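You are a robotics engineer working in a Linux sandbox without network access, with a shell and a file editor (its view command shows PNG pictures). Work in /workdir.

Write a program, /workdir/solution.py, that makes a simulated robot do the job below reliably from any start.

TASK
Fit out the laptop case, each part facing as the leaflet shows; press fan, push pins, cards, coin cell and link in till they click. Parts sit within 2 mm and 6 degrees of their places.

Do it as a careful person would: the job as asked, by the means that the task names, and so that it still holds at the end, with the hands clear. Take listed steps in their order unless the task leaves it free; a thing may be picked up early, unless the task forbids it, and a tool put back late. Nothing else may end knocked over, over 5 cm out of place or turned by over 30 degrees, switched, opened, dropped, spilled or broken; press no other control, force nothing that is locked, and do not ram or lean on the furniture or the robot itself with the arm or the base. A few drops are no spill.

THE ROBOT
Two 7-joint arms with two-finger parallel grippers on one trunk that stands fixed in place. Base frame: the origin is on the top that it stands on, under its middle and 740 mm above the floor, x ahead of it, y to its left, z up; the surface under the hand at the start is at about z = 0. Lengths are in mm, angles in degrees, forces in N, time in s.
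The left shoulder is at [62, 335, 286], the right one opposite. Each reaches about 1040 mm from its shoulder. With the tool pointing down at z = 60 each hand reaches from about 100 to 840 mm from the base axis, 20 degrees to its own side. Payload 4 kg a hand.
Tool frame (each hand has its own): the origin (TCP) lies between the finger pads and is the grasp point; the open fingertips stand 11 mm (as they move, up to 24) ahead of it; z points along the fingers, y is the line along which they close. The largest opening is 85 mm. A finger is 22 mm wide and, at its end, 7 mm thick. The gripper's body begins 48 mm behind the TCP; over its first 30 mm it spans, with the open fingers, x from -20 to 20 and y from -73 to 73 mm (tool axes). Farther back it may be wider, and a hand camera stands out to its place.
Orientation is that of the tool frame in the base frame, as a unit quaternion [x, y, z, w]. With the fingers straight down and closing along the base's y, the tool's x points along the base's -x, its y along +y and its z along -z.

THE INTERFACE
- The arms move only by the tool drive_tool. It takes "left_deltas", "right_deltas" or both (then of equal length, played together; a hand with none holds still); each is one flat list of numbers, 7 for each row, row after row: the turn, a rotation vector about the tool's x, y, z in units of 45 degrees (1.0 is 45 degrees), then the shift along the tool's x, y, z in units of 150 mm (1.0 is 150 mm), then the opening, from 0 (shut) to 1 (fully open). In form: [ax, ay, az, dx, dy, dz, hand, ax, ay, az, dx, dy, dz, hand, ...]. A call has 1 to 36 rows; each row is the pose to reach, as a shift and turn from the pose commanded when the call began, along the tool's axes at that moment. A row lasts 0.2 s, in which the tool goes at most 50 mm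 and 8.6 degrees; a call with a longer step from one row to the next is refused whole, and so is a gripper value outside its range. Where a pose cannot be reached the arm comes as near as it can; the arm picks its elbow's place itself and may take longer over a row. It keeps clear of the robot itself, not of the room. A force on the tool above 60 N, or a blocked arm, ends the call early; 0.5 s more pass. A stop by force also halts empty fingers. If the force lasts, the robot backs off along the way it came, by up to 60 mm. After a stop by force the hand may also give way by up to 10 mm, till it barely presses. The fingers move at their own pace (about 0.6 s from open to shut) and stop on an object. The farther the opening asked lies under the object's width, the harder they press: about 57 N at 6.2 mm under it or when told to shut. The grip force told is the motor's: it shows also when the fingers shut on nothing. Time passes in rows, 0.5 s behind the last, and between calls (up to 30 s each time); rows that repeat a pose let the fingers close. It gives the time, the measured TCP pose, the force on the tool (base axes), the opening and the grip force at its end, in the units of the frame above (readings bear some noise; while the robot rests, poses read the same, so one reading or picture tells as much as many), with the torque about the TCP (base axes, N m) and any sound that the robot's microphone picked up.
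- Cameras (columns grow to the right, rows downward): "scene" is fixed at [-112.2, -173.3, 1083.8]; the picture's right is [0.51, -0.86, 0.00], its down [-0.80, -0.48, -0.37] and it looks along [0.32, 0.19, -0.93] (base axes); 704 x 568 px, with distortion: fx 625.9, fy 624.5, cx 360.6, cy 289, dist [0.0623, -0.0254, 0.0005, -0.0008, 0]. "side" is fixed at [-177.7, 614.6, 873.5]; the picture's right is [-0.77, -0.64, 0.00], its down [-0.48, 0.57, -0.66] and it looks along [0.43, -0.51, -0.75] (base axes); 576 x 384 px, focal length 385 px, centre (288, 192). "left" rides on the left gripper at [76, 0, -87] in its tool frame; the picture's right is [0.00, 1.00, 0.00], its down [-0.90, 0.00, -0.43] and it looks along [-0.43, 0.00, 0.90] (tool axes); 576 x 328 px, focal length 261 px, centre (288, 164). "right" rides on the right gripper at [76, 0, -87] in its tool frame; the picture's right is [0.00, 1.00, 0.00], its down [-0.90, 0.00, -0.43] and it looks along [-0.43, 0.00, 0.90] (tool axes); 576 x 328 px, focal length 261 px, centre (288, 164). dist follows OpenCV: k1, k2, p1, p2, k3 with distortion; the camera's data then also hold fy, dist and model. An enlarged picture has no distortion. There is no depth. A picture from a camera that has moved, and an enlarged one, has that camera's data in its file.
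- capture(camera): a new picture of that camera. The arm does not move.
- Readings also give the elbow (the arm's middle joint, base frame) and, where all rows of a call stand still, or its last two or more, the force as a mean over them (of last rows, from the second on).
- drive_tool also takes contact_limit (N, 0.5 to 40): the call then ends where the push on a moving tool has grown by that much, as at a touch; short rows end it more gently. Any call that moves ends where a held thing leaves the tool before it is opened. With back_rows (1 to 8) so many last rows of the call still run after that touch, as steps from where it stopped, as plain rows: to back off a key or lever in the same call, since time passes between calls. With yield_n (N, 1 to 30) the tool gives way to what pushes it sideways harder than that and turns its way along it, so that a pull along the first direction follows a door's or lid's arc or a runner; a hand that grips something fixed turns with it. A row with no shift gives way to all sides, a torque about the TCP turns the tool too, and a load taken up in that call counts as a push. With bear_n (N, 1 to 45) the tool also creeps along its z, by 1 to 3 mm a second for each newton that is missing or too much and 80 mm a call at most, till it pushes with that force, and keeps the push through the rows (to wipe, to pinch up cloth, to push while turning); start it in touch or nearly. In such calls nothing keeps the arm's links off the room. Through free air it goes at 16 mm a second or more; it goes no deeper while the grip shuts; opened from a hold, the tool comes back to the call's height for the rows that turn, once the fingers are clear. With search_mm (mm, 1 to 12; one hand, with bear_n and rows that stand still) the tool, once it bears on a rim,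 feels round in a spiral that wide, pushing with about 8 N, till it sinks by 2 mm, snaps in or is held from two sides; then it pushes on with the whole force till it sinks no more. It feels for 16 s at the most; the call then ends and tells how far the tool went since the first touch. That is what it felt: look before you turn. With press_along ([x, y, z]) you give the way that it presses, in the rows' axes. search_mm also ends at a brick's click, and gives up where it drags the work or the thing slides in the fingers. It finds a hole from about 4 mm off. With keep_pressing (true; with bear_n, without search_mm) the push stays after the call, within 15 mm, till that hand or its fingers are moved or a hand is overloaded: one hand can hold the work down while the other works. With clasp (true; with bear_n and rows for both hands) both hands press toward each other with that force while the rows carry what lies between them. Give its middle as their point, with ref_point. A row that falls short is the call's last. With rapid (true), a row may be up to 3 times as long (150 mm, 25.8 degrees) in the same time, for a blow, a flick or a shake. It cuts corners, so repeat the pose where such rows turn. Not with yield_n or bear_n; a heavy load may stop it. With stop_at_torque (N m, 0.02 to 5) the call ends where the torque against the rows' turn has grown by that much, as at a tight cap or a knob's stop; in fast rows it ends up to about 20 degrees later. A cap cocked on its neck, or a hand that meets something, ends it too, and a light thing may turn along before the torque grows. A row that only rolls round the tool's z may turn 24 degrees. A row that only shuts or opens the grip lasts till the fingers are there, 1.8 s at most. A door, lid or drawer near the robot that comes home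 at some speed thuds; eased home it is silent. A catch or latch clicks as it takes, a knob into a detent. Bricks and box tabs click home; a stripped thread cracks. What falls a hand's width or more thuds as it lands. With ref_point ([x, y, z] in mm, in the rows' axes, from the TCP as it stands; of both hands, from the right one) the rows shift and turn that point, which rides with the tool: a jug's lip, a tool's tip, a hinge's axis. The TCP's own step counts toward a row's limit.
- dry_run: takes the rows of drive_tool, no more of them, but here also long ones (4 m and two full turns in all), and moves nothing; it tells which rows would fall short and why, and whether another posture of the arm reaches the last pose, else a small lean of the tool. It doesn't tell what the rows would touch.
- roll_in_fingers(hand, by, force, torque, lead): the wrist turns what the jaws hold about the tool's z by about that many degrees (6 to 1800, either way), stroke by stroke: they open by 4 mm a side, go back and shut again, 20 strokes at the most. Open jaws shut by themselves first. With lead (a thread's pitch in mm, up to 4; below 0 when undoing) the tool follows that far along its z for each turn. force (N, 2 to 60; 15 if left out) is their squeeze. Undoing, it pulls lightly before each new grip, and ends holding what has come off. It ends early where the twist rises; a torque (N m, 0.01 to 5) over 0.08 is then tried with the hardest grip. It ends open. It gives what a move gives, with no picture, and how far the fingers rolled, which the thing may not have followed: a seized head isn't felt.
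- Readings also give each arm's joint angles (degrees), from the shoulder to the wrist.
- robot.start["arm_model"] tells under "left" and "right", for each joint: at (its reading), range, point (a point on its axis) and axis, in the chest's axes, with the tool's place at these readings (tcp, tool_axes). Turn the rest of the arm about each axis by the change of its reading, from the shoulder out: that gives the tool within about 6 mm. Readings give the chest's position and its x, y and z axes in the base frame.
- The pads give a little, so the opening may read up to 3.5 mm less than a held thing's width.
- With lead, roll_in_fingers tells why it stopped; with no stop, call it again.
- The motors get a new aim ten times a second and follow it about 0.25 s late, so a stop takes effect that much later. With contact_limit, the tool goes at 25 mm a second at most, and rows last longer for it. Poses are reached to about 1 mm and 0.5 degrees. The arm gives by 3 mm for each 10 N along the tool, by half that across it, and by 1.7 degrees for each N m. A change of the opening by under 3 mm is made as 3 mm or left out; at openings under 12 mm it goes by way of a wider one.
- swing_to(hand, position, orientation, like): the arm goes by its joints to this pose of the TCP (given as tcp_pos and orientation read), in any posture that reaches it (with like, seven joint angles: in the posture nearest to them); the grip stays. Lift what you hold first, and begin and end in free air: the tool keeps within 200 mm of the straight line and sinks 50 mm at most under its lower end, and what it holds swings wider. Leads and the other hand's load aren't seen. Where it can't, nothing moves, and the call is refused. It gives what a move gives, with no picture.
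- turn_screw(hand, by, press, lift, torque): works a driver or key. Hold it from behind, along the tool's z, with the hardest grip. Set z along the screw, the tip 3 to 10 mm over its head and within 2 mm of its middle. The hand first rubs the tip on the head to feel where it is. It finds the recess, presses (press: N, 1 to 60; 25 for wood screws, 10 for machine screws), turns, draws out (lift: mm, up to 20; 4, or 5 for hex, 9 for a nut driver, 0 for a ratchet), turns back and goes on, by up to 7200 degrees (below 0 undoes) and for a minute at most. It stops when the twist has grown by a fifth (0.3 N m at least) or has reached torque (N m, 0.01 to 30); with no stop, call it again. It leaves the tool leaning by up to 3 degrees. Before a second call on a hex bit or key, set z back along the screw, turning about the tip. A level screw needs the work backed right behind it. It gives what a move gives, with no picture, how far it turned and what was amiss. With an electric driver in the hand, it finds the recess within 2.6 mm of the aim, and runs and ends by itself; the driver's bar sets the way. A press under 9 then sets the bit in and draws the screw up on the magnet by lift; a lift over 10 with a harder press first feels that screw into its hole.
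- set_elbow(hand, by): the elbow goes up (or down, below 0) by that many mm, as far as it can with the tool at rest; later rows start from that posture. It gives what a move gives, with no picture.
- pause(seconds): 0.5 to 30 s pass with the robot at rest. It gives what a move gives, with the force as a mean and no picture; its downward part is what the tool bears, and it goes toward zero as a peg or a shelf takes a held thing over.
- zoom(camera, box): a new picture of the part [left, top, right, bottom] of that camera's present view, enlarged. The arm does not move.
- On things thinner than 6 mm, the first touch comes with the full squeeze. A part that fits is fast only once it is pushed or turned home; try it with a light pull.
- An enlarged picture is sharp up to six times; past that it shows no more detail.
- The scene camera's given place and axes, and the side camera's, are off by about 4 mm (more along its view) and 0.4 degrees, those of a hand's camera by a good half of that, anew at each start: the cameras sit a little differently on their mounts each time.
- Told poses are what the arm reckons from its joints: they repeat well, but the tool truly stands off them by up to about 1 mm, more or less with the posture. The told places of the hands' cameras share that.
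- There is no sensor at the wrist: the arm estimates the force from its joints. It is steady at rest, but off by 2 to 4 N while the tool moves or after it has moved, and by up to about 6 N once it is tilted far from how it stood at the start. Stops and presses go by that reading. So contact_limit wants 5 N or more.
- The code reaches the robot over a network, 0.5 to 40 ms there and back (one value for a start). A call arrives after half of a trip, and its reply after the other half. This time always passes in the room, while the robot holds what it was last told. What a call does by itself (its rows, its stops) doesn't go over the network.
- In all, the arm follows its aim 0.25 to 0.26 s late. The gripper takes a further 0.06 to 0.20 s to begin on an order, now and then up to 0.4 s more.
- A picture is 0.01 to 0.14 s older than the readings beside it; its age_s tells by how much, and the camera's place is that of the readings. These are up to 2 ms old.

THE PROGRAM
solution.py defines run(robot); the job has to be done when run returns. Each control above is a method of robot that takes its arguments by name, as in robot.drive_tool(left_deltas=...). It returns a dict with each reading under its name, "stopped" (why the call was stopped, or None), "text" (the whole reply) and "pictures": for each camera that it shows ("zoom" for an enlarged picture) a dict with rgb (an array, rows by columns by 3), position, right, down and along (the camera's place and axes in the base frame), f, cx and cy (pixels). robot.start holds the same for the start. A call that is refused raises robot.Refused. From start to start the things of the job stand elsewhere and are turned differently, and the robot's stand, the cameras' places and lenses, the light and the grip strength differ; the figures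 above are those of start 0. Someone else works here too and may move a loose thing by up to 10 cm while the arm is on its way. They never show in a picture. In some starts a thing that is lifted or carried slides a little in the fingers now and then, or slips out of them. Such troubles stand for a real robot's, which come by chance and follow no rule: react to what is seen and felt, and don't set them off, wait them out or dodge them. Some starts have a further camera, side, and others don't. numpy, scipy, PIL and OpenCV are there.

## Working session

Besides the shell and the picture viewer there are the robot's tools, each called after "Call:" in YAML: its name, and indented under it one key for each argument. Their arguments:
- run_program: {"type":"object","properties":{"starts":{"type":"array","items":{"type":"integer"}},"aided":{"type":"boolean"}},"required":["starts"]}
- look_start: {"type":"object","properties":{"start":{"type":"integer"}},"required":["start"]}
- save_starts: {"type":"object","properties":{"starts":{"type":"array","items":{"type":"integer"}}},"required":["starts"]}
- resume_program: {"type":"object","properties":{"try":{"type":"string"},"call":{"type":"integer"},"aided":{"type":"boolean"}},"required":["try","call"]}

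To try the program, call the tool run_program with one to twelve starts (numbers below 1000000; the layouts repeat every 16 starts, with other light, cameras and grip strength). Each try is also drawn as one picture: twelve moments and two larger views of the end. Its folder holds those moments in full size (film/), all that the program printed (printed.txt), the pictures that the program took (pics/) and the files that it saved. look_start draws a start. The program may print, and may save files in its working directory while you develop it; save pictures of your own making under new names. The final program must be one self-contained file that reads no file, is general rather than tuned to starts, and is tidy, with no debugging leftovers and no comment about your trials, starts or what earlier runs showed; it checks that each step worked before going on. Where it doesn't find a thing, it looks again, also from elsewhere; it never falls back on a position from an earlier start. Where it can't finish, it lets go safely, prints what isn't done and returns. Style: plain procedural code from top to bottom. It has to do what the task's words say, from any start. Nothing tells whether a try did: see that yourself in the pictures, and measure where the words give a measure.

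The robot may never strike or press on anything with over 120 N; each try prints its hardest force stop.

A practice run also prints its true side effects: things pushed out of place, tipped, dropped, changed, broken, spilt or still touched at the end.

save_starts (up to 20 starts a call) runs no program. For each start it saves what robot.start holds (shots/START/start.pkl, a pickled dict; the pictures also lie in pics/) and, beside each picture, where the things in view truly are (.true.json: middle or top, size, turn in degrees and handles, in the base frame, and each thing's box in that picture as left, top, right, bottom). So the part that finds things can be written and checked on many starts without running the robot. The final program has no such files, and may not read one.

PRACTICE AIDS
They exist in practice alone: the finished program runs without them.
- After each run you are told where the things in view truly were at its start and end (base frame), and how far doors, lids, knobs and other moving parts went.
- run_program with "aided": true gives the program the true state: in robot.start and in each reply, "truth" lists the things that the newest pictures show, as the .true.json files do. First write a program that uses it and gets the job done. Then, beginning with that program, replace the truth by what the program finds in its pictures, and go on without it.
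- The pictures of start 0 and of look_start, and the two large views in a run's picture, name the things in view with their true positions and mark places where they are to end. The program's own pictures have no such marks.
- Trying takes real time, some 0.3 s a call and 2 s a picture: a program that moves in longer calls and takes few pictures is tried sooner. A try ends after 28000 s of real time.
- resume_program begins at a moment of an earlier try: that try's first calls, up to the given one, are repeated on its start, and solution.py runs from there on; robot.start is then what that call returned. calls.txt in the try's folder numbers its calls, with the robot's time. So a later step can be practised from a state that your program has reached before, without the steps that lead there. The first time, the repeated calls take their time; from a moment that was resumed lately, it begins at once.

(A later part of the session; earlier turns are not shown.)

```bash
cd /workdir; cat src/d_see.py src/e_find.py
```

```text
# ---------------------------------------------------------------- pictures and fitting

def project(view, P):
    c = (P - view['T'][:3, 3]) @ view['T'][:3, :3]
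    return c[..., :2] / np.maximum(c[..., 2:], 1) * view['f'] + view['c']


def inside(view, uv, margin=3):
    return ((uv > margin) & (uv < np.array(view['rgb'].shape[1::-1]) - 1 - margin)).all(-1)


def sample(image, uv):
    uv = np.float32(uv)
    return cv2.remap(image, uv[..., 0], uv[..., 1], cv2.INTER_LINEAR, borderMode=cv2.BORDER_REPLICATE)


def in_case():
    """The case and what has been put in: (shape, pose in the case's frame)."""
    return [(SHAPES['case'], np.eye(4))] + [(SHAPES[STEPS[k][0]], T) for k, T in S['placed'].items()]


def scenery():
    """What is known to stand about and may hide things: (shape, pose)."""
    leaflet = [] if S['leaflet'] is None else [(SHAPES['leaflet'], S['leaflet'])]
    return leaflet + ([] if S['case'] is None else [(shape, S['case'] @ T) for shape, T in in_case()])


def make_view(hand, picture):
    camera = frame(Rotation.from_matrix(np.c_[picture['right'], picture['down'], picture['along']]).as_matrix(), picture['position'])
    at, rgb = camera @ inv(CAMERA), cv2.GaussianBlur(np.float32(picture['rgb']), (0, 0), 0.8)
    S['bias'][hand] = at[:3, 3] - S['now'][hand + '_tcp_pos']
    trim_aim(hand)
    return dict(T=camera @ S['fix'][hand], f=picture['f'], c=np.array([picture['cx'], picture['cy']]) - 0.5, hand=hand, tool=at,
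                rgb=rgb, changed=np.ones(rgb.shape[:2], np.float32), grain=max(0.75 * np.median(np.abs(rgb[::3, 2:] - rgb[::3, :-2])), 0.3),
                blockers=[(model(finger_solids(opening(hand))), at)] + scenery())


def zoom(hand, middle, half_width):
    half = np.clip(half_width, 48, 288) * np.array([1, 164 / 288])
    middle = np.clip(middle, half, (576, 328) - half)
    box_ = [float(v) for v in (*(middle - half), *(middle + half))]
    return make_view(hand, act('zoom', camera=hand, box=box_)['pictures']['zoom'])


def look(hand, points, margin=8.0):
    """The most enlarged picture that holds these points, with a margin in mm."""
    camera = dict(T=tool(hand) @ CAMERA @ S['fix'][hand], f=261.4, c=np.array([288, 164]))
    uv = np.clip(project(camera, points), 0, (576, 328))
    half = np.ptp(uv, axis=0) / 2 + margin * camera['f'] / norm(points.mean(0) - camera['T'][:3, 3])
    return zoom(hand, (uv.min(0) + uv.max(0)) / 2, max(half[0], half[1] * 288 / 164))


def edge_points(shape, eye, spacing):
    """Points on those edges of a shape that show toward the eye, and the edges' directions, in the shape's frame."""
    e = shape['edges']
    to_eye = eye - e[:, :3]
    one, other = (e[:, 6:9] * to_eye).sum(1) > 0, (e[:, 9:12] * to_eye).sum(1) > 0
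    shown = np.flatnonzero((one != other) | (one & other & (e[:, 12] > 0)))
    along = e[shown, 3:6] - e[shown, :3]
    length = norm(np.cross(along, unit(to_eye[shown])), axis=1) + 1e-9
    ends = np.cumsum(length)
    at = np.arange(spacing / 2, ends[-1], spacing)
    k = np.searchsorted(ends, at)
    return e[shown[k], 3:6] - along[k] * ((ends[k] - at) / length[k])[:, None], unit(along[k])


def seen_points(shape, T, view, most=900):
    eye = view['T'][:3, 3]
    spacing = 4 * max(norm(apply(T, shape['points'].mean(0)) - eye), 100) / view['f']
    points, along = edge_points(shape, apply(inv(T), eye), spacing)
    keep = np.flatnonzero(inside(view, project(view, apply(T, points)), 6))
    keep = keep[np.linspace(0, len(keep) - 1, min(len(keep), most)).astype(int)]
    for other, pose in [(shape, T)] + [b for b in view['blockers'] if b[0] is not shape]:
        keep = keep[~hidden(other, pose, apply(T, points[keep]), eye)] if len(keep) else keep
    return points[keep], along[keep]


def find_edges(view, P, along, reach):
    """Looks across each projected edge for the likeliest step in colour: normals, offsets in pixels and weights."""
    uv = project(view, P)
    tangent = unit(project(view, P + 0.1 * along) - uv)
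    normal = tangent[:, ::-1] * (1, -1)
    t = np.arange(-np.ceil(2.5 * reach) - 2, np.ceil(2.5 * reach) + 2.1, 0.5)
    across = uv[:, None] + t[:, None] * normal[:, None]
    profile = sum(sample(view['rgb'], across + side * tangent[:, None]) for side in (-2, 0, 2)) / 3
    step = norm(profile[:, 4:] - profile[:, :-4], axis=2) / 3.46
    mid, t = step[:, 1:-1], t[3:-3]
    strength = mid ** 2 / (mid ** 2 + (3 * view['grain'] + 0.5) ** 2) * (mid / (mid + 10)) ** 0.3
    strength *= (mid >= step[:, :-2]) & (mid > step[:, 2:])
    k, rows = (strength * np.exp(-0.5 * (t / reach) ** 2)).argmax(1), np.arange(len(P))
    a, b, c = step[rows, k], step[rows, k + 1], step[rows, k + 2]
    offset = t[k] + 0.25 * np.clip((c - a) / np.maximum(2 * b - a - c, 1e-6), -1, 1)
    return normal, offset, strength[rows, k] * inside(view, uv)


def pixel_rates(view, P, normal):
    """How far each point's picture moves along its normal for a shift of the point by 1 mm along x, y and z."""
    R = view['T'][:3, :3]
    c = (P - view['T'][:3, 3]) @ R
    return (np.c_[normal, -(normal * c[:, :2]).sum(1) / c[:, 2]] * view['f'] / c[:, 2:]) @ R.T


def fit(shape, T, views, spread, reach=1.5, prior=None):
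    """Refines a shape's pose until its edges lie on the pictures' edges.

    spread: how far it may stray from the prior (3 shifts, 3 turns); reach: the first search width in mm.
    Gives the pose and the share of its edges that each picture bears out."""
    prior = T if prior is None else prior
    stiffness = 1 / np.asarray(spread, float) ** 2
    for n, width in enumerate(np.r_[reach, reach, np.geomspace(reach, 0.15, 6), 0.15]):
        if n % 3 == 0:
            samples = [seen_points(shape, T, view) for view in views]
        H, g, shares = np.diag(stiffness), stiffness * gap(T, prior), []
        for view, (points, along) in zip(views, samples):
            if len(points) < 12:
                shares.append(0.0)
                continue
            P = apply(T, points)
            scale = view['f'] / norm(P.mean(0) - view['T'][:3, 3])
            pixels = max(width * scale, 1.0)
            normal, offset, weight = find_edges(view, P, along @ T[:3, :3].T, pixels)
            shares.append(float(np.mean(np.minimum(weight / 0.5, 1) * (np.abs(offset) < max(1.0, 0.3 * scale)))))
            rate = pixel_rates(view, P, normal) @ T[:3, :3]
            J = np.c_[rate, np.radians(np.cross(points, rate))]
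            weight = weight / (1 + (offset / pixels) ** 2) ** 2
            weight = weight * min(1.0, 20 / (weight.sum() + 1e-9)) / max(0.7, 0.2 * scale) ** 2
            H, g = H + J.T @ (J * weight[:, None]), g + J.T @ (weight * offset)
        T = T @ nudge(np.linalg.solve(H, g))
    return T, np.array(shares)




# ---------------------------------------------------------------- finding things

# The ranges of brightness, of red against green and of blue against green that each colour takes.
TINTS = dict(black=((0, -0.1, -0.1), (0.6, 0.1, 0.1)), dark=((0, -0.15, -0.1), (0.9, 0.15, 0.12)),
             white=((0.5, -0.08, -0.12), (2, 0.08, 0.06)), metal=((0.2, -0.08, -0.08), (2, 0.1, 0.08)),
             green=((0, -1, -1), (1.1, -0.06, -0.06)), blue=((0, -1, 0.04), (1.1, 0, 1)), red=((0, 0.1, -0.1), (1.1, 1, 0.1)),
             orange=((0, 0.1, -1), (1.1, 1, -0.06)), yellow=((0.3, -0.2, -1), (1.3, 0.3, -0.05)))
ALIKE_AFTER = dict(speaker=180, touchpad=180, link=180, coin=90)
TRAY, PAD = 6.0, 13.0
PIXELS = np.dstack(np.meshgrid(np.arange(576.0), np.arange(328.0)))


def rays(view, uv):
    return np.concatenate([(uv - view['c']) / view['f'], np.ones_like(uv[..., :1])], -1) @ view['T'][:3, :3].T


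def ground(view, uv, z):
    """Where the pixels' rays meet the level z."""
    eye, along = view['T'][:3, 3], rays(view, np.asarray(uv, float))
    return eye + along * (z - eye[2]) / np.minimum(along[..., 2:], -0.05)


def tint(view, rgb):
    r, g, b = np.moveaxis(rgb / S['white'][view['hand']], -1, 0)
    bright = (r + g + b) / 3
    return np.stack([bright, (r - g) / (bright + 0.2), (b - g) / (bright + 0.2)], -1)


def floor_level(view, uv):
    """How high the ground is at these pixels, going by its colour: the green mat, a pale tray or something else."""
    bright, red, blue = np.moveaxis(tint(view, sample(view['rgb'], uv)), -1, 0)
    mat = (red < -0.09) & (blue > red) & (blue < 0.03) & (bright < 0.65)
    return np.where(inside(view, uv), np.where(mat, 0, np.where(red < 0.09, TRAY, PAD)), np.inf)


def changes(old, new):
    """The surroundings of all that differs between two pictures from the same place, as a mask."""
    before, square = sample(old['rgb'], project(old, ground(new, PIXELS, 12))), np.ones((3, 3))
    before *= np.median((new['rgb'] + 1) / (before + 1))
    excess = np.maximum(cv2.erode(before, square) - new['rgb'], new['rgb'] - cv2.dilate(before, square))
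    differs = ((excess - 0.06 * before).max(2) > 4 + 4 * new['grain']) & inside(new, PIXELS)
    return cv2.dilate(np.float32(cv2.blur(np.float32(differs), (5, 5)) > 0.2), np.ones((9, 9)))


def shows(view, rgb, colour):
    """How well these pixels pass for a colour, from 0 to 1."""
    seen = tint(view, rgb)
    return np.exp(-(((seen - np.clip(seen, *TINTS[colour])) / (0.12, 0.04, 0.04)) ** 2).sum(-1))


def colour_match(shape, T, view):
    """How well the picture's colours agree with those of a shape at this pose, from 0 to 1."""
    outline, eye = project(view, apply(T, shape['points'])), view['T'][:3, 3]
    uv = np.mgrid[0:1:24j, 0:1:24j].reshape(2, -1).T * np.ptp(outline, axis=0) + outline.min(0)
    beyond = eye + rays(view, uv) * 1.3 * norm(T[:3, 3] - eye)
    enter, leave = crossings(shape, apply(inv(T), beyond), apply(inv(T), eye))
    names = np.array([s['colour'] for s in shape['solids']])[np.where(enter < leave, leave, 0).argmax(1)]
    hit = (enter < leave).any(1) & inside(view, uv) & np.isin(names, list(TINTS))
    seen = sample(view['rgb'], uv[None])[0]
    return sum(shows(view, seen[hit & (names == name)], name).sum() for name in set(names[hit])) / max(hit.sum(), 1)


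def edge_field(image, grain, weight=1.0):
    """The directions of an image's edges as doubled angles; strong edges all count the same."""
    gx, gy = (cv2.Sobel(image, cv2.CV_32F, *axis) / 8 for axis in ((1, 0), (0, 1)))
    field = np.stack([(gx * gx - gy * gy).mean(2), (2 * gx * gy).mean(2)], -1)
    return cv2.GaussianBlur(np.float32(field * (weight / (norm(field, axis=2) + (grain + 1.5) ** 2))[..., None]), (0, 0), 0.7)


def agreement(field, points, along):
    """For each cell of an edge field, how well it bears out edges at these points from there, with these directions."""
    cells, angle = np.round(points).astype(int), 2 * np.arctan2(along[:, 1], along[:, 0])
    half = np.abs(cells).max()
    pattern = np.zeros((2 * half + 1, 2 * half + 1, 2), np.float32)
    np.add.at(pattern, (cells[:, 1] + half, cells[:, 0] + half), -np.c_[np.cos(angle), np.sin(angle)] / len(cells))
    return cv2.matchTemplate(cv2.copyMakeBorder(field, half, half, half, half, cv2.BORDER_CONSTANT), pattern, cv2.TM_CCORR)


def outline_of(name, T, eye, spacing):
    """The points on a part's edges that an eye sees with nothing in the way, and the edges' directions."""
    points, along = edge_points(SHAPES[name], apply(inv(T), eye), spacing)
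    shown = ~hidden(SHAPES[name], T, apply(T, points), eye)
    return apply(T, points[shown]), along[shown] @ T[:3, :3].T


def plan_view(view, z, pitch, area):
    """The picture's edge field on the level z as seen from above, and the x and y of its first cell."""
    corners = ground(view, [(0, 0), (576, 0), (0, 328), (576, 328)], z)[:, :2]
    low, high = np.maximum(corners.min(0), area[0]), np.minimum(corners.max(0), area[1])
    if (high - low).min() < 8 * pitch:
        return None, low
    x, y = np.meshgrid(np.arange(low[0], high[0], pitch), np.arange(low[1], high[1], pitch))
    uv = project(view, np.stack([x, y, np.full_like(x, z)], -1))
    blur = max(0.4 * pitch * view['f'] / (view['T'][2, 3] - z), 0.3)
    top = sample(cv2.GaussianBlur(view['rgb'], (0, 0), blur), uv)
    return edge_field(top, view['grain'], inside(view, uv) * sample(view['changed'], uv)), low


def stances(name):
    """The ways in which a thing rests on the level z = 0, each with the angle after which it looks the same."""
    if name == 'pin':
        return [(shift(-2, 0, 5.5), 360), (shift(0, 0, 8) @ ry(90), 1)]
    return [(raised(np.eye(4), 3 * (name == 'sink')), ALIKE_AFTER.get(name, 360))]


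def matches(name, view, area, z, pitch, most, yaws=None):
    """The best places for a shape's outline in a picture: (score, pose), were its top at the level z."""
    field, low = plan_view(view, z, pitch, area)
    found = []
    for stance, period in stances(name) if field is not None else []:
        points, along = outline_of(name, stance, np.array([0, 0, 3000.0]), pitch * 0.7)
        radius = norm(points[:, :2], axis=1).max() / pitch
        best, best_yaw = np.zeros(field.shape[:2]), np.zeros(field.shape[:2])
        for yaw in np.arange(0, period, min(150 / radius, 20)) if yaws is None else yaws:
            score = agreement(field, apply(rz(yaw), points)[:, :2] / pitch, apply(rz(yaw), along))
            best, best_yaw = np.maximum(best, score), np.where(score > best, yaw, best_yaw)
        rows, columns = np.nonzero((best == cv2.dilate(best, np.ones((9, 9)))) & (best > 0.15))
        for k in np.argsort(-best[rows, columns])[:most]:
            r, c = rows[k], columns[k]
            place = shift(*(low + np.array([c, r]) * pitch), z - np.median(points[:, 2]))
            found.append((best[r, c], place @ rz(best_yaw[r, c]) @ stance))
    return sorted(found, key=lambda match: -match[0])


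def pin_matches(middle, views):
    """The best poses for a pin near a point: every way that it may point is tried at every place around, in all pictures."""
    places = np.mgrid[-16:17, -16:17, 3:32].reshape(3, -1).T + middle * (1, 1, 0)
    turns = [rz(yaw) @ ry(slant) for slant in (0, -30, 30) for yaw in range(0, 360, 20)] + [ry(90), ry(-90)]
    turns, scores = [R @ shift(-4, 0, 0) for R in turns], 0
    for view in views:
        eye = view['T'][:3, 3]
        pitch = 0.5 * view['f'] / norm(middle - eye)
        small = cv2.resize(cv2.GaussianBlur(view['rgb'], (0, 0), 0.3 * pitch), None, fx=1 / pitch, fy=1 / pitch)
        field, pale = edge_field(small, view['grain']), cv2.GaussianBlur(np.float32(shows(view, small, 'metal')), (0, 0), 4)
        uv, maps = (project(view, places)[None] + 0.5) / pitch - 0.5, []
        for points, along in (outline_of('pin', shift(*middle) @ R, eye, 0.4) for R in turns):
            at = project(view, points)
            maps.append(pale * agreement(field, (at - project(view, middle)) / pitch, project(view, points + 0.1 * along) - at))
        scores = scores + np.vstack([sample(one, uv) for one in maps])
    return [shift(*places[scores[k].argmax()]) @ turns[k] for k in np.argsort(-scores.max(1))[:12]]


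def lowest(name, T):
    return apply(T, SHAPES[name]['points'])[:, 2].min()


def slid(T, view, z):
    """A pose moved along the camera's ray until its origin has risen by z."""
    along = T[:3, 3] - view['T'][:3, 3]
    return shift(*(along * z / along[2])) @ T


def looseness(name, mm, tilt):
    """The spread for a fit: a pin may not roll, since nothing shows it."""
    return (*mm, 0.01, tilt, 10) if name == 'pin' else (*mm, tilt, tilt, 6)


def likeness(name, T, views, shares):
    return float(np.mean([share * colour_match(SHAPES[name], T, view) for view, share in zip(views, shares)]))


def size_of(name):
    return np.ptp(SHAPES[name]['points'], axis=0).max()


def overlap(name, T, other, U):
    """How much of the smaller of two parts the other one covers, seen from above."""
    outlines = [cv2.convexHull(np.float32(apply(pose, SHAPES[part]['points'])[:, :2])) for part, pose in ((name, T), (other, U))]
    return cv2.intersectConvexConvex(*outlines)[0] / min(map(cv2.contourArea, outlines))


def sightings(name, views, wanted, fallen):
    """Where a part may lie in these pictures, best first: (score, pose, picture). One that has fallen may lean."""
    rough = []
    for view in views:
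        pitch = max(min(size_of(name) / 32, 3), 0.9 * view['T'][2, 3] / view['f'], 0.6)
        rough += [(score, T, view) for score, T in matches(name, view, S['bench'], 14, pitch, 12) if wanted(T) and not any(
            hidden(shape, pose, raised(T, 3)[None, :3, 3], view['T'][:3, 3])[0]
            for shape, pose in ((SHAPES['leaflet'], S['leaflet']), (SHAPES['stand'], np.eye(4)), view['blockers'][0]))]
    rough = [(score * (0.15 + colour_match(SHAPES[name], T, view)), T, view) for score, T, view in rough]
    found, spread = [], looseness(name, (4, 4, 4), 10 if fallen or name == 'sink' else 1.5)
    slants = [np.eye(4)] + [rx(28), rx(-28), ry(28), ry(-28)] * (fallen and name != 'pin')
    for _, T, view in sorted(rough, key=lambda match: -match[0])[:14]:
        fits = [fit(SHAPES[name], slid(T @ slant, view, z - lowest(name, T @ slant)), [view], spread, 2) for z in (0, PAD) for slant in slants]
        T, shares = max(fits, key=lambda result: result[1][0])
        whole = inside(view, project(view, apply(T, edge_points(SHAPES[name], apply(inv(T), view['T'][:3, 3]), 1)[0]))).mean()
        found.append((likeness(name, T, [view], shares) * min(whole + 0.15, 1), T, view))
    found.sort(key=lambda match: -match[0])
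    return [one for k, one in enumerate(found) if all(overlap(name, one[1], name, other[1]) < 0.1 for other in found[:k])]


def to_hole(point, view):
    """The way from a point on the heat sink to the dark round hole near it; none if the fingers or the held pin hide it."""
    ways = level(np.mgrid[-10:10.1:0.25, -10:10.1:0.25].reshape(2, -1).T, 0)
    radius = norm(ways, axis=1).reshape(81, 81)
    covered = [hidden(shape, T, point + ways, view['T'][:3, 3]) for shape, T in (view['blockers'][0], view['blockers'][-1])]
    shown = cv2.erode(np.float32(~np.any(covered, axis=0)).reshape(81, 81), np.ones((3, 3)))
    bright, means = np.log(sample(view['rgb'], project(view, point + ways).reshape(81, 81, 2)).mean(2) + 8), []
    for patch in (radius < 2.3, (radius > 2.8) & (radius < 3.8)):
        seen, total = (cv2.filter2D(image, -1, np.float32(patch / patch.sum())) for image in (shown, bright * shown))
        means.append(np.where(seen > 0.4, total / (seen + 1e-6), np.nan))
    contrast = np.nan_to_num(means[1] - means[0]) * (radius < 6)
    return ways[contrast.argmax()] * (contrast.max() > 0.9)


def find_case(views):
    rough = [(*match, view) for view in views for match in matches('case', view, S['bench'], 12, 2.5, 2, np.arange(-104, -75, 2))]
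    fits = [fit(SHAPES['case'], slid(T, view, -T[2, 3]), [view], (6, 6, 0.05, 0.01, 0.01, 2), 3) for _, T, view in rough]
    return max(((shares[0], T) for T, shares in fits), key=lambda result: result[0], default=(0, None))


def find_leaflet(views):
    """Seeks the pose behind the case at which the leaflet's outline has paper inside it and none outside."""
    def outline(grow):
        along = np.linspace(0.05, 0.95, 12)
        return apply(rx(59.3), [(424 * t - 212, -grow, 0) for t in along] + [(u * (212 + grow), 298 * t, 0) for t in along for u in (-1, 1)])

    def contrast(poses, view):
        pale = []
        for grow in (-5, 5):
            uv = project(view, outline(grow) @ poses[:, :3, :3].transpose(0, 2, 1) + poses[:, None, :3, 3])
            pale.append(np.where(inside(view, uv), np.minimum(sample(view['rgb'], uv).min(-1) / S['white'][view['hand']].min(), 0.6), np.nan))
        return np.nansum(pale[0] - pale[1], axis=1)

    poses = np.array([S['case'] @ shift(x, y, 0) @ rz(yaw)
                      for x in range(-150, 151, 6) for y in range(125, 290, 5) for yaw in range(-18, 19, 3)])
    score = sum(contrast(poses, view) for view in views)
    return score.max(), poses[score.argmax()]
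```

```bash
cd /workdir; cat src/f_plan.py
```

```text
# ---------------------------------------------------------------- choosing a grip

# The leaflet's steps: the part, its seat in the case and whether it is pressed.
STEPS = [('speaker', (-134, -65, 11), False), ('speaker', (134, -65, 11), False),
         ('hinge', (-122, 88.5, 11), False), ('hinge', (122, 88.5, 11), False),
         ('port', (125, 29, 12.7), False), ('touchpad', (0, -65, 11), False), ('fan', (-124.05, 19, 11), True),
         ('sink', (-58, 61, 17), False), ('pin', (-58, 84, 19), True), ('pin', (-58, 38, 19), True),
         ('memory', (18, 75, 15.3), True), ('memory', (18, 29, 15.3), True), ('coin', (-62, -5, 15.5), True),
         ('storage', (8, -11, 15.3), True), ('link', (96, 9, 16.5), True), ('radio', (118, 40.2, 16.4), True),
         ('battery', (0, -65, 14.3), False)]

# Where a part may be held: what the hold costs, the closing line's angle from the part's y, the width, the place of
# the fingertips, how much higher they may stay, and how far the hold may slide along the part. The dear holds are for
# a part that has fallen where its edges cannot be reached.
HOLDS = dict(speaker=[(0, 90, 21.9, (0, 0, 2), 4.2, 12), (4, 0, 44, (0, 0, 4.6), 1.8, 0)],
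             hinge=[(0, 90, 39.7, (0, 5, 0), 4, 0), (0.8, 0, 18.7, (0, 4, 1), 2.5, 0)],
             port=[(0, 90, 44, (0, 0, -1), 1.7, 24), (3, 0, 66.6, (16.2, 0, 2.6), 2.8, 4), (4, 0, 13.8, (18, 0, 2.6), 2.8, 0)],
             touchpad=[(0, 0, 40, (0, 0, -1), 1.7, 24)],
             fan=[(0, 0, 52, (0, 0, 2), 4, 12), (0.8, 90, 52, (0, 0, 2), 4, 12)],
             sink=[(0, 0, 10, (-28, 0, 1.5), 2, 0), (0.8, 0, 15.8, (-55, 0, -3), 3, 0)],
             memory=[(0, 0, 30, (0, 0, -1), 1.7, 20), (0.8, 90, 68, (0, 0, -1), 1.7, 6)],
             coin=[(0.8 * n, axis, 19.8, (0, 0, -1.6), 2.2, 4) for n, axis in enumerate((0, 90, 45, 135))],
             storage=[(0, 0, 22, (0, 0, -1), 1.7, 24), (0.8, 90, 80.1, (0, 0, -1), 1.7, 0)],
             link=[(0, 0, 13.9, (0, 0, -0.2), 2, 12), (0.8, 90, 44, (0, 0, -0.2), 2, 0)],
             radio=[(0, 90, 22.1, (0, 0, -0.9), 1.6, 6), (0.8, 0, 30, (0, 0, -0.9), 1.6, 6)],
             battery=[(0, 0, 53.6, (0, 0, 1), 2.5, 30)])
TILTS = (0, 8, -8, 15, -15, 22, -22, 30, -30, 36, -36, 43, -43)
OPEN_BY = 8.0
LET_GO = 3.0


def home(k):
    name, place, _ = STEPS[k]
    return shift(*place) @ ry(-90 * (name == 'pin'))


def corner_at(corner, yaw, tilt, width):
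    """The tool's pose that puts the fingertips' lower corner at this point."""
    return shift(*corner) @ pointing(yaw, tilt) @ shift(np.copysign(11, tilt), 0, -tip_z(width))


def grips(name, T):
    """The ways to hold a part that lies at T, the best first. grip is the tool's pose in the part's frame;
    a grip that is not true serves only to lay the part down elsewhere. A kind that has failed costs more."""
    found = pin_grips(T) if name == 'pin' else []
    for n, (cost, axis, width, place, spare, play) in enumerate(HOLDS.get(name, [])):
        roll = climb((T @ rz(axis))[2, 1])
        for skew in {0, roll * (abs(roll) > 3)}:
            base = shift(*place) @ rz(axis) @ rx(-skew) @ shift(0, 0, -width / 2 * np.sin(np.radians(abs(skew))))
            span = width * np.cos(np.radians(skew)) + 1.6 * np.sin(np.radians(abs(skew)))
            for slide, tilt, flip in product({play * share for share in (-1, -0.5, -0.25, 0, 0.25, 0.5, 1)}, TILTS, (0, 180)):
                a, depth = np.radians(abs(tilt) + 0.01), spare + 0.6
                back = np.copysign(min(22 * np.cos(a), depth / np.tan(a)) - depth * np.tan(a), tilt) / 2
                back *= 0.3 if name == 'coin' and tilt else 1
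                G = base @ shift(slide, 0, 0) @ rz(flip) @ corner_at((-back, 0, 0), 0, tilt, span)
                found.append(dict(cost=cost + abs(tilt) / 8 + abs(slide) / 5 + abs(skew) / 4, grip=G, width=span,
                                  spare=spare, true=not skew, kind=(n, round(slide / 16), not skew)))
    for way in found:
        way['cost'] += 4 * S['missed'].count(way['kind'])
    return sorted(found, key=lambda way: way['cost'])


def pin_grips(T):
    """A lying pin is taken nearly square to the fingers with its shaft standing out past their side, so that the hand
    can turn over and set it in; else by its head, its shaft or its ends, to be laid where there is room for that.
    One that stands on its shaft is taken from above, and one that stands on its head aslant, to be laid down."""
    def way(cost, G, width, spare, kind, true=False):
        return dict(cost=cost, grip=G, width=width, spare=spare, true=true, kind=kind)

    def over(tilt, z, width):
        return corner_at((-np.copysign(11 - abs(tilt) / 4, tilt), 0, z), 0, tilt, width)

    if T[2, 0] >= 0.6:
        return [way(0, ry(90) @ rz(yaw) @ over(0, 2, 11), 11, 2.8, yaw % 180 // 60, True) for yaw in range(0, 360, 30)]
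    if T[2, 0] <= -0.6:
        return [way(abs(abs(tilt) - 45) / 10 + 2 * (width < 11), ry(-90) @ rz(yaw) @ corner_at((-tilt / 45, 0, z), 0, tilt, width),
                    width, spare, (width, yaw % 180 // 60))
                for yaw, tilt, (width, z, spare) in product(range(0, 360, 30), (45, -45, 35, -35, 55, -55), ((11, -7.5, 2), (4.1, 0.6, 1.2)))]
    found = [way(0, corner_at((20.3, 0, -5.2), 0, -10, 11), 11, 1.2, 'square', True)]
    for tilt, flip, slide in product(TILTS, (0, 180), (0, 7, -7)):
        cost = 0.1 + abs(tilt) / 8 + abs(slide) / 8
        found.append(way(cost, shift(4 + slide, 0, 0) @ rz(flip) @ over(tilt, -5, 11), 11, 2.8, ('head', slide)))
        found.append(way(cost + 2, shift(1.1, slide, 0) @ rz(flip + 90) @ over(tilt, -3, 13.8), 13.8, 1.8, ('ends', slide)))
    for tilt, flip in product((0.01, 8), (0, 180)):
        G = shift(-1 - tilt / 8, 0, -2.4) @ rz(flip) @ corner_at((0, 0, 0), 0, tilt if flip else -tilt, 4.1)
        found.append(way(2.5 + tilt / 8, G, 4.1, 1.7, 'shaft'))
    return found


def seat_poses(k, G):
    """The poses in the case's frame at which a part held so is let in. A pin leans a little to keep the hand's body off the case."""
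    name, place, _ = STEPS[k]
    if name != 'pin':
        return [home(k)]
    slant = max(21 + climb(G[0, 2]), 0)
    return [shift(*place) @ rz(yaw) @ shift(0, 0, -4.5) @ ry(slant - 90) @ shift(4.5, 0, 0) for yaw in range(0, 360, 15)]


def finger_points(width, spread):
    """Points on the fingers' ends, in the tool's frame, while they open by so much from this width."""
    ends = [(x, 0) for x in np.linspace(-11.4, 11.4, 13)] + [(x, -z) for x in (-11.4, 11.4) for z in (2.5, 5, 9)]
    return np.array([(x, side * (w / 2 + y), tip_z(w) + z) for x, z in ends for side in (-1, 1)
                     for w, y in ((width, 0.3), (width, 2), (width, 4.2), (width, 6.6), (min(width + spread, 85), 7))])


def headroom(T, width, spread, things, most=9.0):
    """How far the tool has to stay above this pose for the fingers to keep off these things."""
    points = apply(T, finger_points(width, spread))
    near = [(shape, pose) for shape, pose in things if distances(shape, pose, points.mean(0)[None])[0] < width / 2 + 30]
    for rise in np.arange(0, most, 0.3):
        if all(distances(shape, pose, points + (0, 0, rise)).min() > 0.05 for shape, pose in near):
            return rise
    return np.inf


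def load_of(name, G):
    """The corners of a box around a held part, in the tool's frame."""
    points = SHAPES[name]['points']
    return apply(inv(G), list(product(*np.c_[points.min(0), points.max(0)])))


def workable(hand, T, width, load=NOTHING, room=0.0):
    """Whether the hand can work at this pose and come to it from above."""
    return reachable(hand, (T, raised(T, 45)), width, load, room)


def ground_under(thing, points):
    """How high the ground is under points beside a part. A part on its pad has the tray around it."""
    low = lowest(thing['name'], thing['T'])
    if low > 10 or within_case(thing['T']):
        return np.full(len(points), min(low, TRAY))
    levels, spots = [], points * (1, 1, 0) + (0, 0, 3)
    for view in thing['views']:
        covered = [hidden(shape, T, spots + (*offset, 0), view['T'][:3, 3]) for offset in circle(0, 0, 1.3, 4)
                   for shape, T in ((SHAPES[thing['name']], raised(thing['T'], 1)), view['blockers'][0])]
        levels.append(np.where(np.any(covered, axis=0), np.inf, floor_level(view, project(view, spots)[None])[0]))
    levels = np.min(levels + [np.full(len(points), np.inf)], axis=0)
    return np.where((levels > low + 3) & (levels < np.inf), levels, low)


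def pick_rise(thing, way, spread):
    """How far a grip has to be raised to keep the fingers off all else. What the part rests on may be touched,
    so the case counts as lying no higher than the part's lowest point allows."""
    name, T = thing['name'], thing['T']
    points = apply(T @ way['grip'], finger_points(way['width'], spread))
    rise = max((ground_under(thing, points) - points[:, 2]).max(), 0)
    others = [(SHAPES[other['name']], other['T']) for other in S['things']
              if other['score'] > 0.55 and norm(other['T'][:2, 3] - T[:2, 3]) > 9]
    sunk = max(distances(SHAPES['case'], S['case'], apply(T, SHAPES[name]['points'])).min(), -1.5)
    others += [(shape, raised(S['case'] @ U, min(sunk, 0))) for shape, U in in_case()]
    return rise + headroom(raised(T @ way['grip'], rise), way['width'], spread, others, way['spare'] - rise)


def stretch(hand, T):
    """A small cost for working near either end of the arm's reach."""
    return ((norm(apply(T, (0, 0, -310)) - shoulder(hand)) - 480) / 250) ** 4


def looked_from(thing, hand, pose):
    """Whether the last close look at a part was taken by this hand, from above about this pose."""
    if not thing['looks'] or thing['looks'][-1][0] != hand:
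        return False
    d = gap(thing['looks'][-1][1], pose)
    return norm(d[:3]) < 32 and norm(d[3:]) < 25


def lifts(thing, way):
    """The hands that can take a part with this grip, each with the grip as it then is. Where there is little room,
    the fingers open less. A grip that needs one more look costs the more, the more looks there have been."""
    pose = thing['T'] @ way['grip']
    costs = {hand: way['cost'] + stretch(hand, pose) + min(len(thing['looks']), 3) * (not looked_from(thing, hand, pose))
             for hand in SIDE if workable(hand, pose, way['width'] + OPEN_BY)}
    for spread in (OPEN_BY, LET_GO + 0.5) if costs else ():
        rise = pick_rise(thing, way, spread)
        if rise < np.inf:
            return [dict(way, hand=hand, rise=rise, spread=spread, grip=inv(thing['T']) @ raised(pose, rise),
                         cost=cost + rise + (OPEN_BY - spread) / 2) for hand, cost in costs.items()]
    return []


def way_in(k, hand, G, width, source):
    """The best pose at the seat for a part held so, for a hand that comes from a pose: (cost, pose in the case's frame)."""
    found, before = [(np.inf, None)], posture(hand, source) if source is not None else None
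    for seat in seat_poses(k, G):
        T = S['case'] @ seat @ G
        if workable(hand, T, width, load_of(STEPS[k][0], G)):
            far = 0 if before is None else sweep(before, posture(hand, T)) / 200
            cramped = 1 - workable(hand, T, width, room=15)
            rise = headroom(seat @ G, width, LET_GO, in_case(), 6)
            found.append((rise / 2 + max(rise - 3, 0) + stretch(hand, T) + far + cramped, seat))
    return min(found, key=lambda way: way[0])


def direct_plan(k, thing):
    """The best way for one hand to take a part to its seat, or None."""
    best = dict(cost=12)
    for way in grips(thing['name'], thing['T']):
        if way['cost'] >= best['cost'] - 0.6:
            break
        for lift in lifts(thing, way) if way['true'] else []:
            extra, seat = way_in(k, lift['hand'], lift['grip'], lift['width'], thing['T'] @ lift['grip'])
            if lift['cost'] + extra < best['cost']:
                best = dict(lift, cost=lift['cost'] + extra, seat=seat)
    return best if 'seat' in best else None


def detour(spots, source):
    """What the way from a point to the case costs by way of these spots. Behind the robot's stand there is little room."""
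    return norm(spots - S['case'][:3, 3], axis=1) + 0.6 * norm(spots - source, axis=1) + 5 * np.maximum(60 - spots[:, 0], 0)


def free_spots(radius, source):
    """Places on the bare mat with this much room around them, those on the shortest way from a point to the case first."""
    x, y = np.meshgrid(np.arange(*S['bench'][:, 0], 4), np.arange(*S['bench'][:, 1], 4))
    P = np.stack([x, y, 0 * x], -1)
    bare = cv2.medianBlur(np.uint8(np.any([floor_level(view, project(view, P)) == 0 for view in S['views']], axis=0)), 5)
    for thing in S['things']:
        bare[norm(P[..., :2] - thing['T'][:2, 3], axis=-1) < norm(SHAPES[thing['name']]['points'], axis=1).max()] = 0
    room = cv2.distanceTransform(np.pad(bare, 1), cv2.DIST_L2, 5)[1:-1, 1:-1] * 4
    spots = P[::6, ::6][room[::6, ::6] > radius]
    return spots[np.argsort(detour(spots, source))]


def put_pose(name, rest, G, width):
    """The tool's pose that lays a part held so on the mat, with its closing line level. A pin that was
    taken standing is let go with its shaft still a little raised."""
    if name == 'pin':
        rest = rest @ ry(np.clip(climb(G[0, 2]) - 20, 0, 20)) @ rx(np.degrees(np.arctan2(-G[1, 2], -G[2, 2])))
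    T = rest @ G
    level_out = frame(turn(unit(np.cross(T[:3, 1], (0, 0, 1))), -climb(T[2, 1])))
    T = shift(*rest[:3, 3]) @ level_out @ shift(*-rest[:3, 3]) @ T
    return raised(T, 0.3 - apply(T, np.r_[finger_points(width, LET_GO), apply(inv(G), SHAPES[name]['points'])])[:, 2].min())


def staging_plan(k, ways_up, source):
    """A way to lay a part, held in one of these ways, on the mat where it can be taken anew for its seat, or None."""
    name = STEPS[k][0]
    stance = stances(name)[0][0]
    stance = stance @ ry(4.5) @ shift(0, 0, -1.2) if name == 'sink' else stance
    onward = [(way, hand) for way in [way for way in grips(name, stance) if way['true']][:24] for hand in SIDE
              if way_in(k, hand, way['grip'], way['width'], None)[0] < np.inf]
    for room, spot in product((30, 0), free_spots(norm(SHAPES[name]['points'], axis=1).max() + 30, source) if ways_up else []):
        found = []
        for yaw in range(0, 360, 45):
            rest = shift(*spot) @ rz(yaw) @ stance
            later = next((way['cost'] + stretch(hand, rest @ way['grip']) for way, hand in onward if stretch(hand, rest @ way['grip']) < 0.4
                          and workable(hand, rest @ way['grip'], way['width'] + OPEN_BY, room=room)), None)
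            for lift in ways_up if later is not None else []:
                T = put_pose(name, rest, lift['grip'], lift['width'])
                if workable(lift['hand'], T, lift['width'], load_of(name, lift['grip']), room):
                    found.append(dict(lift, cost=10 + lift['cost'] + later + stretch(lift['hand'], T), rest=rest))
                    break
        if found:
            return min(found, key=lambda plan: plan['cost'])
    return None


def plan_for(k, thing):
    """How to take a part: straight to its seat if one grip serves, else to the mat. None if no grip does."""
    ways_up = (lift for way in grips(thing['name'], thing['T']) for lift in lifts(thing, way))
    return direct_plan(k, thing) or staging_plan(k, sorted(islice(ways_up, 16), key=lambda lift: lift['cost']), thing['T'][:3, 3])


def tidied(name, T):
    """Of the poses that look the same, the one nearest to the case's turn; a pin's is the one with its y level."""
    if name == 'pin':
        y = unit(np.cross((0, 0, 1), T[:3, 0])) if abs(T[2, 0]) < 0.999 else T[:3, 1]
        return frame(np.c_[T[:3, 0], y, np.cross(T[:3, 0], y)], T[:3, 3])
    period = ALIKE_AFTER.get(name, 360)
    return T @ rz(-period * round(heading((inv(S['case']) @ T)[:, 0]) / period))
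```

```bash
cd /workdir; cat src/g_look.py
```

```text
# ---------------------------------------------------------------- looking about

def vantage(point, height, jitter=0.0, thrift=0.0):
    """A hand and a pose from which its camera sees a point from above, clear of the fingers.
    The nearer hand is taken; a parked one counts as farther by thrift."""
    hands = sorted(SIDE, key=lambda hand: norm(point[:2] - shoulder(hand)[:2]) + thrift * S['idle'][hand])
    offsets = np.vstack([(0, 0)] + [circle(0, 0, height * r, 8) for r in (0.14, 0.28, 0.44)]) + S['random'].normal(0, jitter, 2)
    for offset in offsets:
        eye = np.array([*(point[:2] + offset), height])
        z = unit(point - eye)
        for hand in hands:
            for yaw in (0, 180, 90, -90):
                x = unit(np.cross(z, apply(rz(yaw), (1, 0, 0))))
                T = frame(np.c_[x, np.cross(z, x), z], eye) @ rx(-13) @ inv(CAMERA)
                if reachable(hand, [T], 85, room=15):
                    return hand, T
    raise Failed('there is nowhere to look from')


def overview(hand, T):
    travel(hand, T)
    if opening(hand) < 80:
        set_fingers(hand, 85)
    return dict(zoom(hand, (288, 100), 165), pose=T)


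def calibrate(hand):
    """Finds how the camera truly sits on the hand, from how it sees its own fingers."""
    S['fix'][hand], errors, tips = np.eye(4), [], shift(0, 0, 12)
    starts = [shift(0.8 * u, y, 0.6 * u) for u in np.arange(-8, 9, 2) for y in np.arange(-8, 9, 2)]
    for width in (50, 42, 34, 26, 38, 46, 30, 20):
        set_fingers(hand, width)
        pads = model(finger_solids(opening(hand))[:4])
        pads['edges'] = pads['edges'][pads['edges'][:, [2, 5]].max(1) > tip_z(opening(hand)) - 30]
        view = dict(look(hand, apply(tool(hand), pads['points']), 8), blockers=[])
        fits = [fit(pads, view['tool'] @ start, [view], (3, 3, 4, 0.3, 0.3, 0.4), 1.5, view['tool']) for start in starts]
        T, shares = max(fits, key=lambda result: result[1][0])
        if shares[0] > 0.68:
            errors.append(gap(view['tool'] @ tips, T @ tips))
            starts = [inv(view['tool']) @ T]
        if len(errors) == 5:
            break
    if not errors:
        raise Failed(f'the {hand} camera does not show its fingers')
    S['fix'][hand] = inv(CAMERA) @ tips @ inv(nudge(np.median(errors, axis=0))) @ inv(tips) @ CAMERA
    set_fingers(hand, 85)


def survey(jitter=0.0):
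    """Takes pictures of the whole bench from above."""
    low, high = S['bench']
    places = [vantage(np.array([*(low + (high - low) * (u, v)), 0]), 500, jitter) for v in (0.81, 0.5, 0.19) for u in (0.2, 0.5, 0.8)]
    return [overview(hand, T) for hand, T in sorted(places, key=lambda place: place[0])]


def set_up():
    """Parks both arms, checks the cameras and finds the case, the bench around it and the leaflet."""
    for hand in SIDE:
        move(hand, raised(aim(hand), max(400 - tool(hand)[2, 3], 0)))
    for hand in sorted(SIDE, key=lambda hand: -SIDE[hand] * tool(hand)[1, 3]):
        swing(hand, parking(hand), posture(hand, parking(hand)))
    set_bench(S['bench'])
    for y in (150, -150):
        hand, T = vantage(np.array([290.0, y, 0]), 600)
        travel(hand, T)
        calibrate(hand)
        S['views'].append(zoom(hand, (288, 164), 288))
        pixels = S['views'][-1]['rgb'][:200].reshape(-1, 3)
        S['white'][hand] = np.median(pixels[pixels.min(1) > np.percentile(pixels.min(1), 88)], axis=0)
    share, S['case'] = find_case(S['views'])
    if share < 0.6:
        S['views'] = survey()
        share, S['case'] = find_case(S['views'])
    if share < 0.6:
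        raise Failed('the case was not found')
    set_bench(S['case'][:2, 3] + np.array([(-390, -650), (410, 650)]))
    S['leaflet'] = find_leaflet(S['views'])[1]
    S['views'] = survey()
    S['leaflet'] = find_leaflet(S['views'])[1]
    for name in sorted({step[0] for step in STEPS}, key=lambda name: -size_of(name)):
        seek(name, S['views'], False)


def missing(name):
    return sum(step[0] == name and k not in S['placed'] for k, step in enumerate(STEPS))


def over_case(points):
    return (np.abs(apply(inv(S['case']), points)[..., :2]) < (174, 120)).all(-1)


def within_case(T):
    return over_case(T[:3, 3])


def unclaimed(name, T, case_too):
    """Whether a pose is on the bench and clear of the parts that are known already, and of the case unless that is searched too."""
    if (np.abs(T[:2, 3] - S['bench'].mean(0)) > np.ptp(S['bench'], axis=0) / 2 - 10).any() or (within_case(T) and not case_too):
        return False
    if any(STEPS[k][0] == name and norm((S['case'] @ U)[:2, 3] - T[:2, 3]) < 8 for k, U in S['placed'].items()):
        return False
    return all(distances(SHAPES[thing['name']], thing['T'], np.array([[*T[:2, 3], thing['T'][2, 3] + 1]]))[0] > 3
               for thing in S['things'] if thing['name'] == name or (thing['score'] > 0.6 and not case_too))


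def seek(name, views, lost):
    """Notes the likeliest places of the parts of this name that are still unknown, and a few more where the part is
    small or was lost. A lost one may lie aslant, or in the case."""
    wanted = missing(name) - sum(thing['name'] == name and thing['score'] > 0.6 for thing in S['things'])
    found = sightings(name, views, lambda T: unclaimed(name, T, lost), lost)
    for score, T, view in found[:max(wanted + 3 * (lost or size_of(name) < 25), 0)]:
        score *= 0.7 ** sum(other == name and norm(T[:2, 3] - place) < 10 for other, place in S['doubted'])
        if score > (0.25 if lost else 0.4):
            note(name, T, score, [view])


def note(name, T, score, views=()):
    """Notes where a part lies, and the pictures that show it there."""
    eye = views[-1]['T'] if views else raised(T, 200)
    S['things'].append(dict(name=name, T=tidied(name, T), score=score, views=views, eye=eye, looks=[]))


def forget(thing):
    S['things'] = [other for other in S['things'] if other is not thing]


def all_known(name):
    """Whether as many parts of this name are known for sure as are still to be fitted."""
    return sum(thing['name'] == name and thing['score'] > 0.8 for thing in S['things']) >= missing(name)


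def search(name, point):
    """Looks for a lost part wherever something has changed since the earlier pictures, beginning near a point.
    Only the newest picture of the case tells what has changed in it."""
    def remoteness(old):
        return norm(ground(old, (288, 164), 0)[:2] - point[:2]) - 1000 * (old is S['before'] and over_case(point))

    def likely():
        return sum(thing['name'] == name and thing['score'] > 0.5 for thing in S['things'])

    S['things'] = [thing for thing in S['things'] if thing['name'] != name or thing['score'] > 0.6]
    known = likely()
    for old in sorted(S['views'] + [S['before']], key=remoteness):
        view = overview(old['hand'], old['pose'])
        view['changed'] = changes(old, view) * np.float32((old is S['before']) | ~over_case(ground(view, PIXELS, 12)))
        seek(name, [view], True)
        if likely() > known:
            return


def two_views(hand, pose, points, width):
    """Two close pictures of these points from well apart, with the tool turned as in this pose."""
    def serves(T):
        camera = dict(T=T @ CAMERA, f=261.4, c=np.array([288, 164]))
        apart = unit(camera['T'][:3, 3] - middle) @ unit((last @ CAMERA)[:3, 3] - middle) < np.cos(np.radians(13))
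        return (apart and (np.abs(project(camera, middle) - (288, 130)) < (200, 105)).all()
                and not hidden(model(finger_solids(wide)), T, middle[None], camera['T'][:3, 3])[0] and reachable(hand, (T, last), wide)
                and room_for(hand, arm_balls(hand, posture(hand, T), 85)) > 6)

    last, middle, wide = raised(pose, 45), points.mean(0), min(width + 36, 85)
    offsets = [(-65, 0, 75), (-30, 55, 75), (-30, -55, 75), (-45, 0, 95), (0, 55, 60), (0, -55, 60), (45, 0, 60), (-35, 0, 45),
               (0, 40, 45), (0, -40, 45), (70, 0, 100), (0, 0, 130)]
    firsts = (shift(*apply(rz(heading(pose[:, 1]) + 90), offset)) @ pose for offset in offsets)
    first = next(filter(serves, firsts), None)
    if first is None:
        S['barred'].append((hand, pose))
        raise Failed('there is no second view')
    travel(hand, first)
    set_fingers(hand, wide)
    views = [look(hand, points, 22)]
    if move(hand, last):
        raise Failed('stopped while looking')
    return views + [look(hand, points, 22)]


def best_fit(name, starts, views, reach):
    """The likeliest of a part's fits from these starts, which end at the first that is beyond doubt: (likeness, pose)."""
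    best = (0.0, np.eye(4))
    for start in starts:
        T, shares = fit(SHAPES[name], start, views, looseness(name, (4, 4, 4), 6), reach)
        best = max(best, (likeness(name, T, views, shares), T), key=lambda result: result[0])
        if best[0] > 0.8:
            break
    return best


def right_way_round(name, score, T, views):
    """Where a fit is not beyond doubt, tries the part turned about its middle as well: (likeness, pose)."""
    points = SHAPES[name]['points']
    middle = (points.min(0) + points.max(0)) / 2
    turns = () if score > 0.8 or name in (*ALIKE_AFTER, 'pin') else (90, 180, 270) if name == 'fan' else (180,)
    starts = [T @ shift(*middle + (*aside, 0)) @ rz(angle) @ shift(*-middle) for angle in turns for aside in [(0, 0), *circle(0, 0, 3, 4)]]
    return max((score, T), best_fit(name, starts, views, 1.8), key=lambda result: result[0])


def locate_pin(T, views):
    """Fits a pin that lies near T to two close pictures, to each by itself, since they may differ by a millimetre: (likeness, pose)."""
    found = []
    for start in [T] + pin_matches(T[:3, 3], views):
        fits = [fit(SHAPES['pin'], start, [view], looseness('pin', (1, 1, 1), 6), 1.2) for view in views]
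        found.append((np.mean([likeness('pin', U, [view], shares) for (U, shares), view in zip(fits, views)]), fits[-1][0]))
    score, T = max(found, key=lambda result: result[0])
    return score, fit(SHAPES['pin'], T, views, looseness('pin', (2, 2, 2), 4), 1.2)[0]


def locate(name, T, seen_in, views):
    """Fits a part that lies about at T to two close pictures, trying it level first: (likeness, pose)."""
    def starts(slant):
        for (guess, view), way in product(guesses, range(0, 360 if slant else 1, 45 if slant > 10 else 90)):
            axis = apply(rz(heading(guess[:, 0]) + way), (1, 0, 0))
            aslant = frame(turn(axis, slant) @ guess[:3, :3], guess[:3, 3])
            yield from [aslant] + [slid(aslant, view, z - lowest(name, aslant)) for z in (0, TRAY, PAD, 19)]

    if name == 'pin':
        return locate_pin(T, views)
    outline = apply(T, SHAPES[name]['points'])[:, :2]
    found = matches(name, views[1], (outline.min(0) - 20, outline.max(0) + 20), 12, np.clip(size_of(name) / 45, 0.45, 2.5), 1)
    guesses, best = [(T, seen_in)] + [(U, views[1]) for _, U in found], (0.0, T)
    for slant in (0, 7, 15, 24, 35):
        best = max(best, best_fit(name, starts(slant), views, 1.8), key=lambda result: result[0])
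        if best[0] > 0.68 or best[0] < 0.15:
            break
    return right_way_round(name, *best, views)


def possible(name, T, score):
    """Whether a loose part can lie so: it is not sunk into the case or another part, and is not itself a fitted part.
    Bits of other things pass for a pin, so one that lies over any of them has to be beyond doubt."""
    if name == 'pin':
        core = apply(T, [(4, 0, 0)]) - (0, 0, 2.2 if score > 0.75 else 25)
        others = [(SHAPES[thing['name']], thing['T']) for thing in S['things'] if thing['name'] != name and thing['score'] > 0.6]
        return not any(hidden(shape, pose, core, core[0] + (0, 0, 60))[0] for shape, pose in scenery() + others)
    T = inv(S['case']) @ T
    points = apply(T, np.r_[SHAPES[name]['points'], [body['points'].mean(0) for body in SHAPES[name]['solids']]])
    if ((np.abs(points[:, :2]) < (156, 103)).all(1) & (points[:, 2] < FLOOR - 3.5)).any():
        return False
    return not any(distances(SHAPES[STEPS[k][0]], U, points).min() < -3
                   or (STEPS[k][0] == name and overlap(name, T, name, U) > 0.3 and T[2, 3] < U[2, 3] + 2.5) for k, U in S['placed'].items())


def examine(thing, hand, pose, width):
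    """Looks closely at a part, from above the pose at which it is to be taken. If one that was plain to see is gone, looks around."""
    name = thing['name']
    views = two_views(hand, pose, apply(thing['T'], SHAPES[name]['points']), width)
    score, T = locate(name, thing['T'], dict(T=thing['eye']), views)
    if score < 0.5 or not possible(name, T, score):
        forget(thing)
        S['doubted'].append((name, thing['T'][:2, 3]))
        if thing['score'] > 0.7 and not all_known(name):
            search(name, thing['T'][:3, 3])
        return
    T = tidied(name, fit(SHAPES[name], T, views, looseness(name, (3, 3, 3), 6), 0.6)[0])
    if name == 'pin' and T[2, 0] < -0.94:
        T = fit(SHAPES[name], shift(*T[:3, 3]) @ ry(90), views, (3, 3, 3, 0.01, 0.01, 0.01), 1.2)[0]
    elif np.sin(np.radians(lean(T))) * size_of(name) < 3 and T[2, 2] > 0:
        T = shift(*T[:3, 3]) @ rz(heading(T[:, 0]))
    over = lowest(name, T) - max(z for z in (-np.inf, 0, TRAY, PAD) if z < lowest(name, T))
    if 0.6 < over < 3 and not within_case(T):
        T = slid(T, views[1], 0.6 - over)
    thing.update(T=T, score=1 + score, views=views, eye=views[1]['T'], looks=thing['looks'] + [(hand, pose)])
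    S['things'] = [other for other in S['things'] if other is thing or overlap(name, T, other['name'], other['T']) < 0.1
                   or other['score'] > (thing['score'] if other['name'] == name else 0.75)]
```

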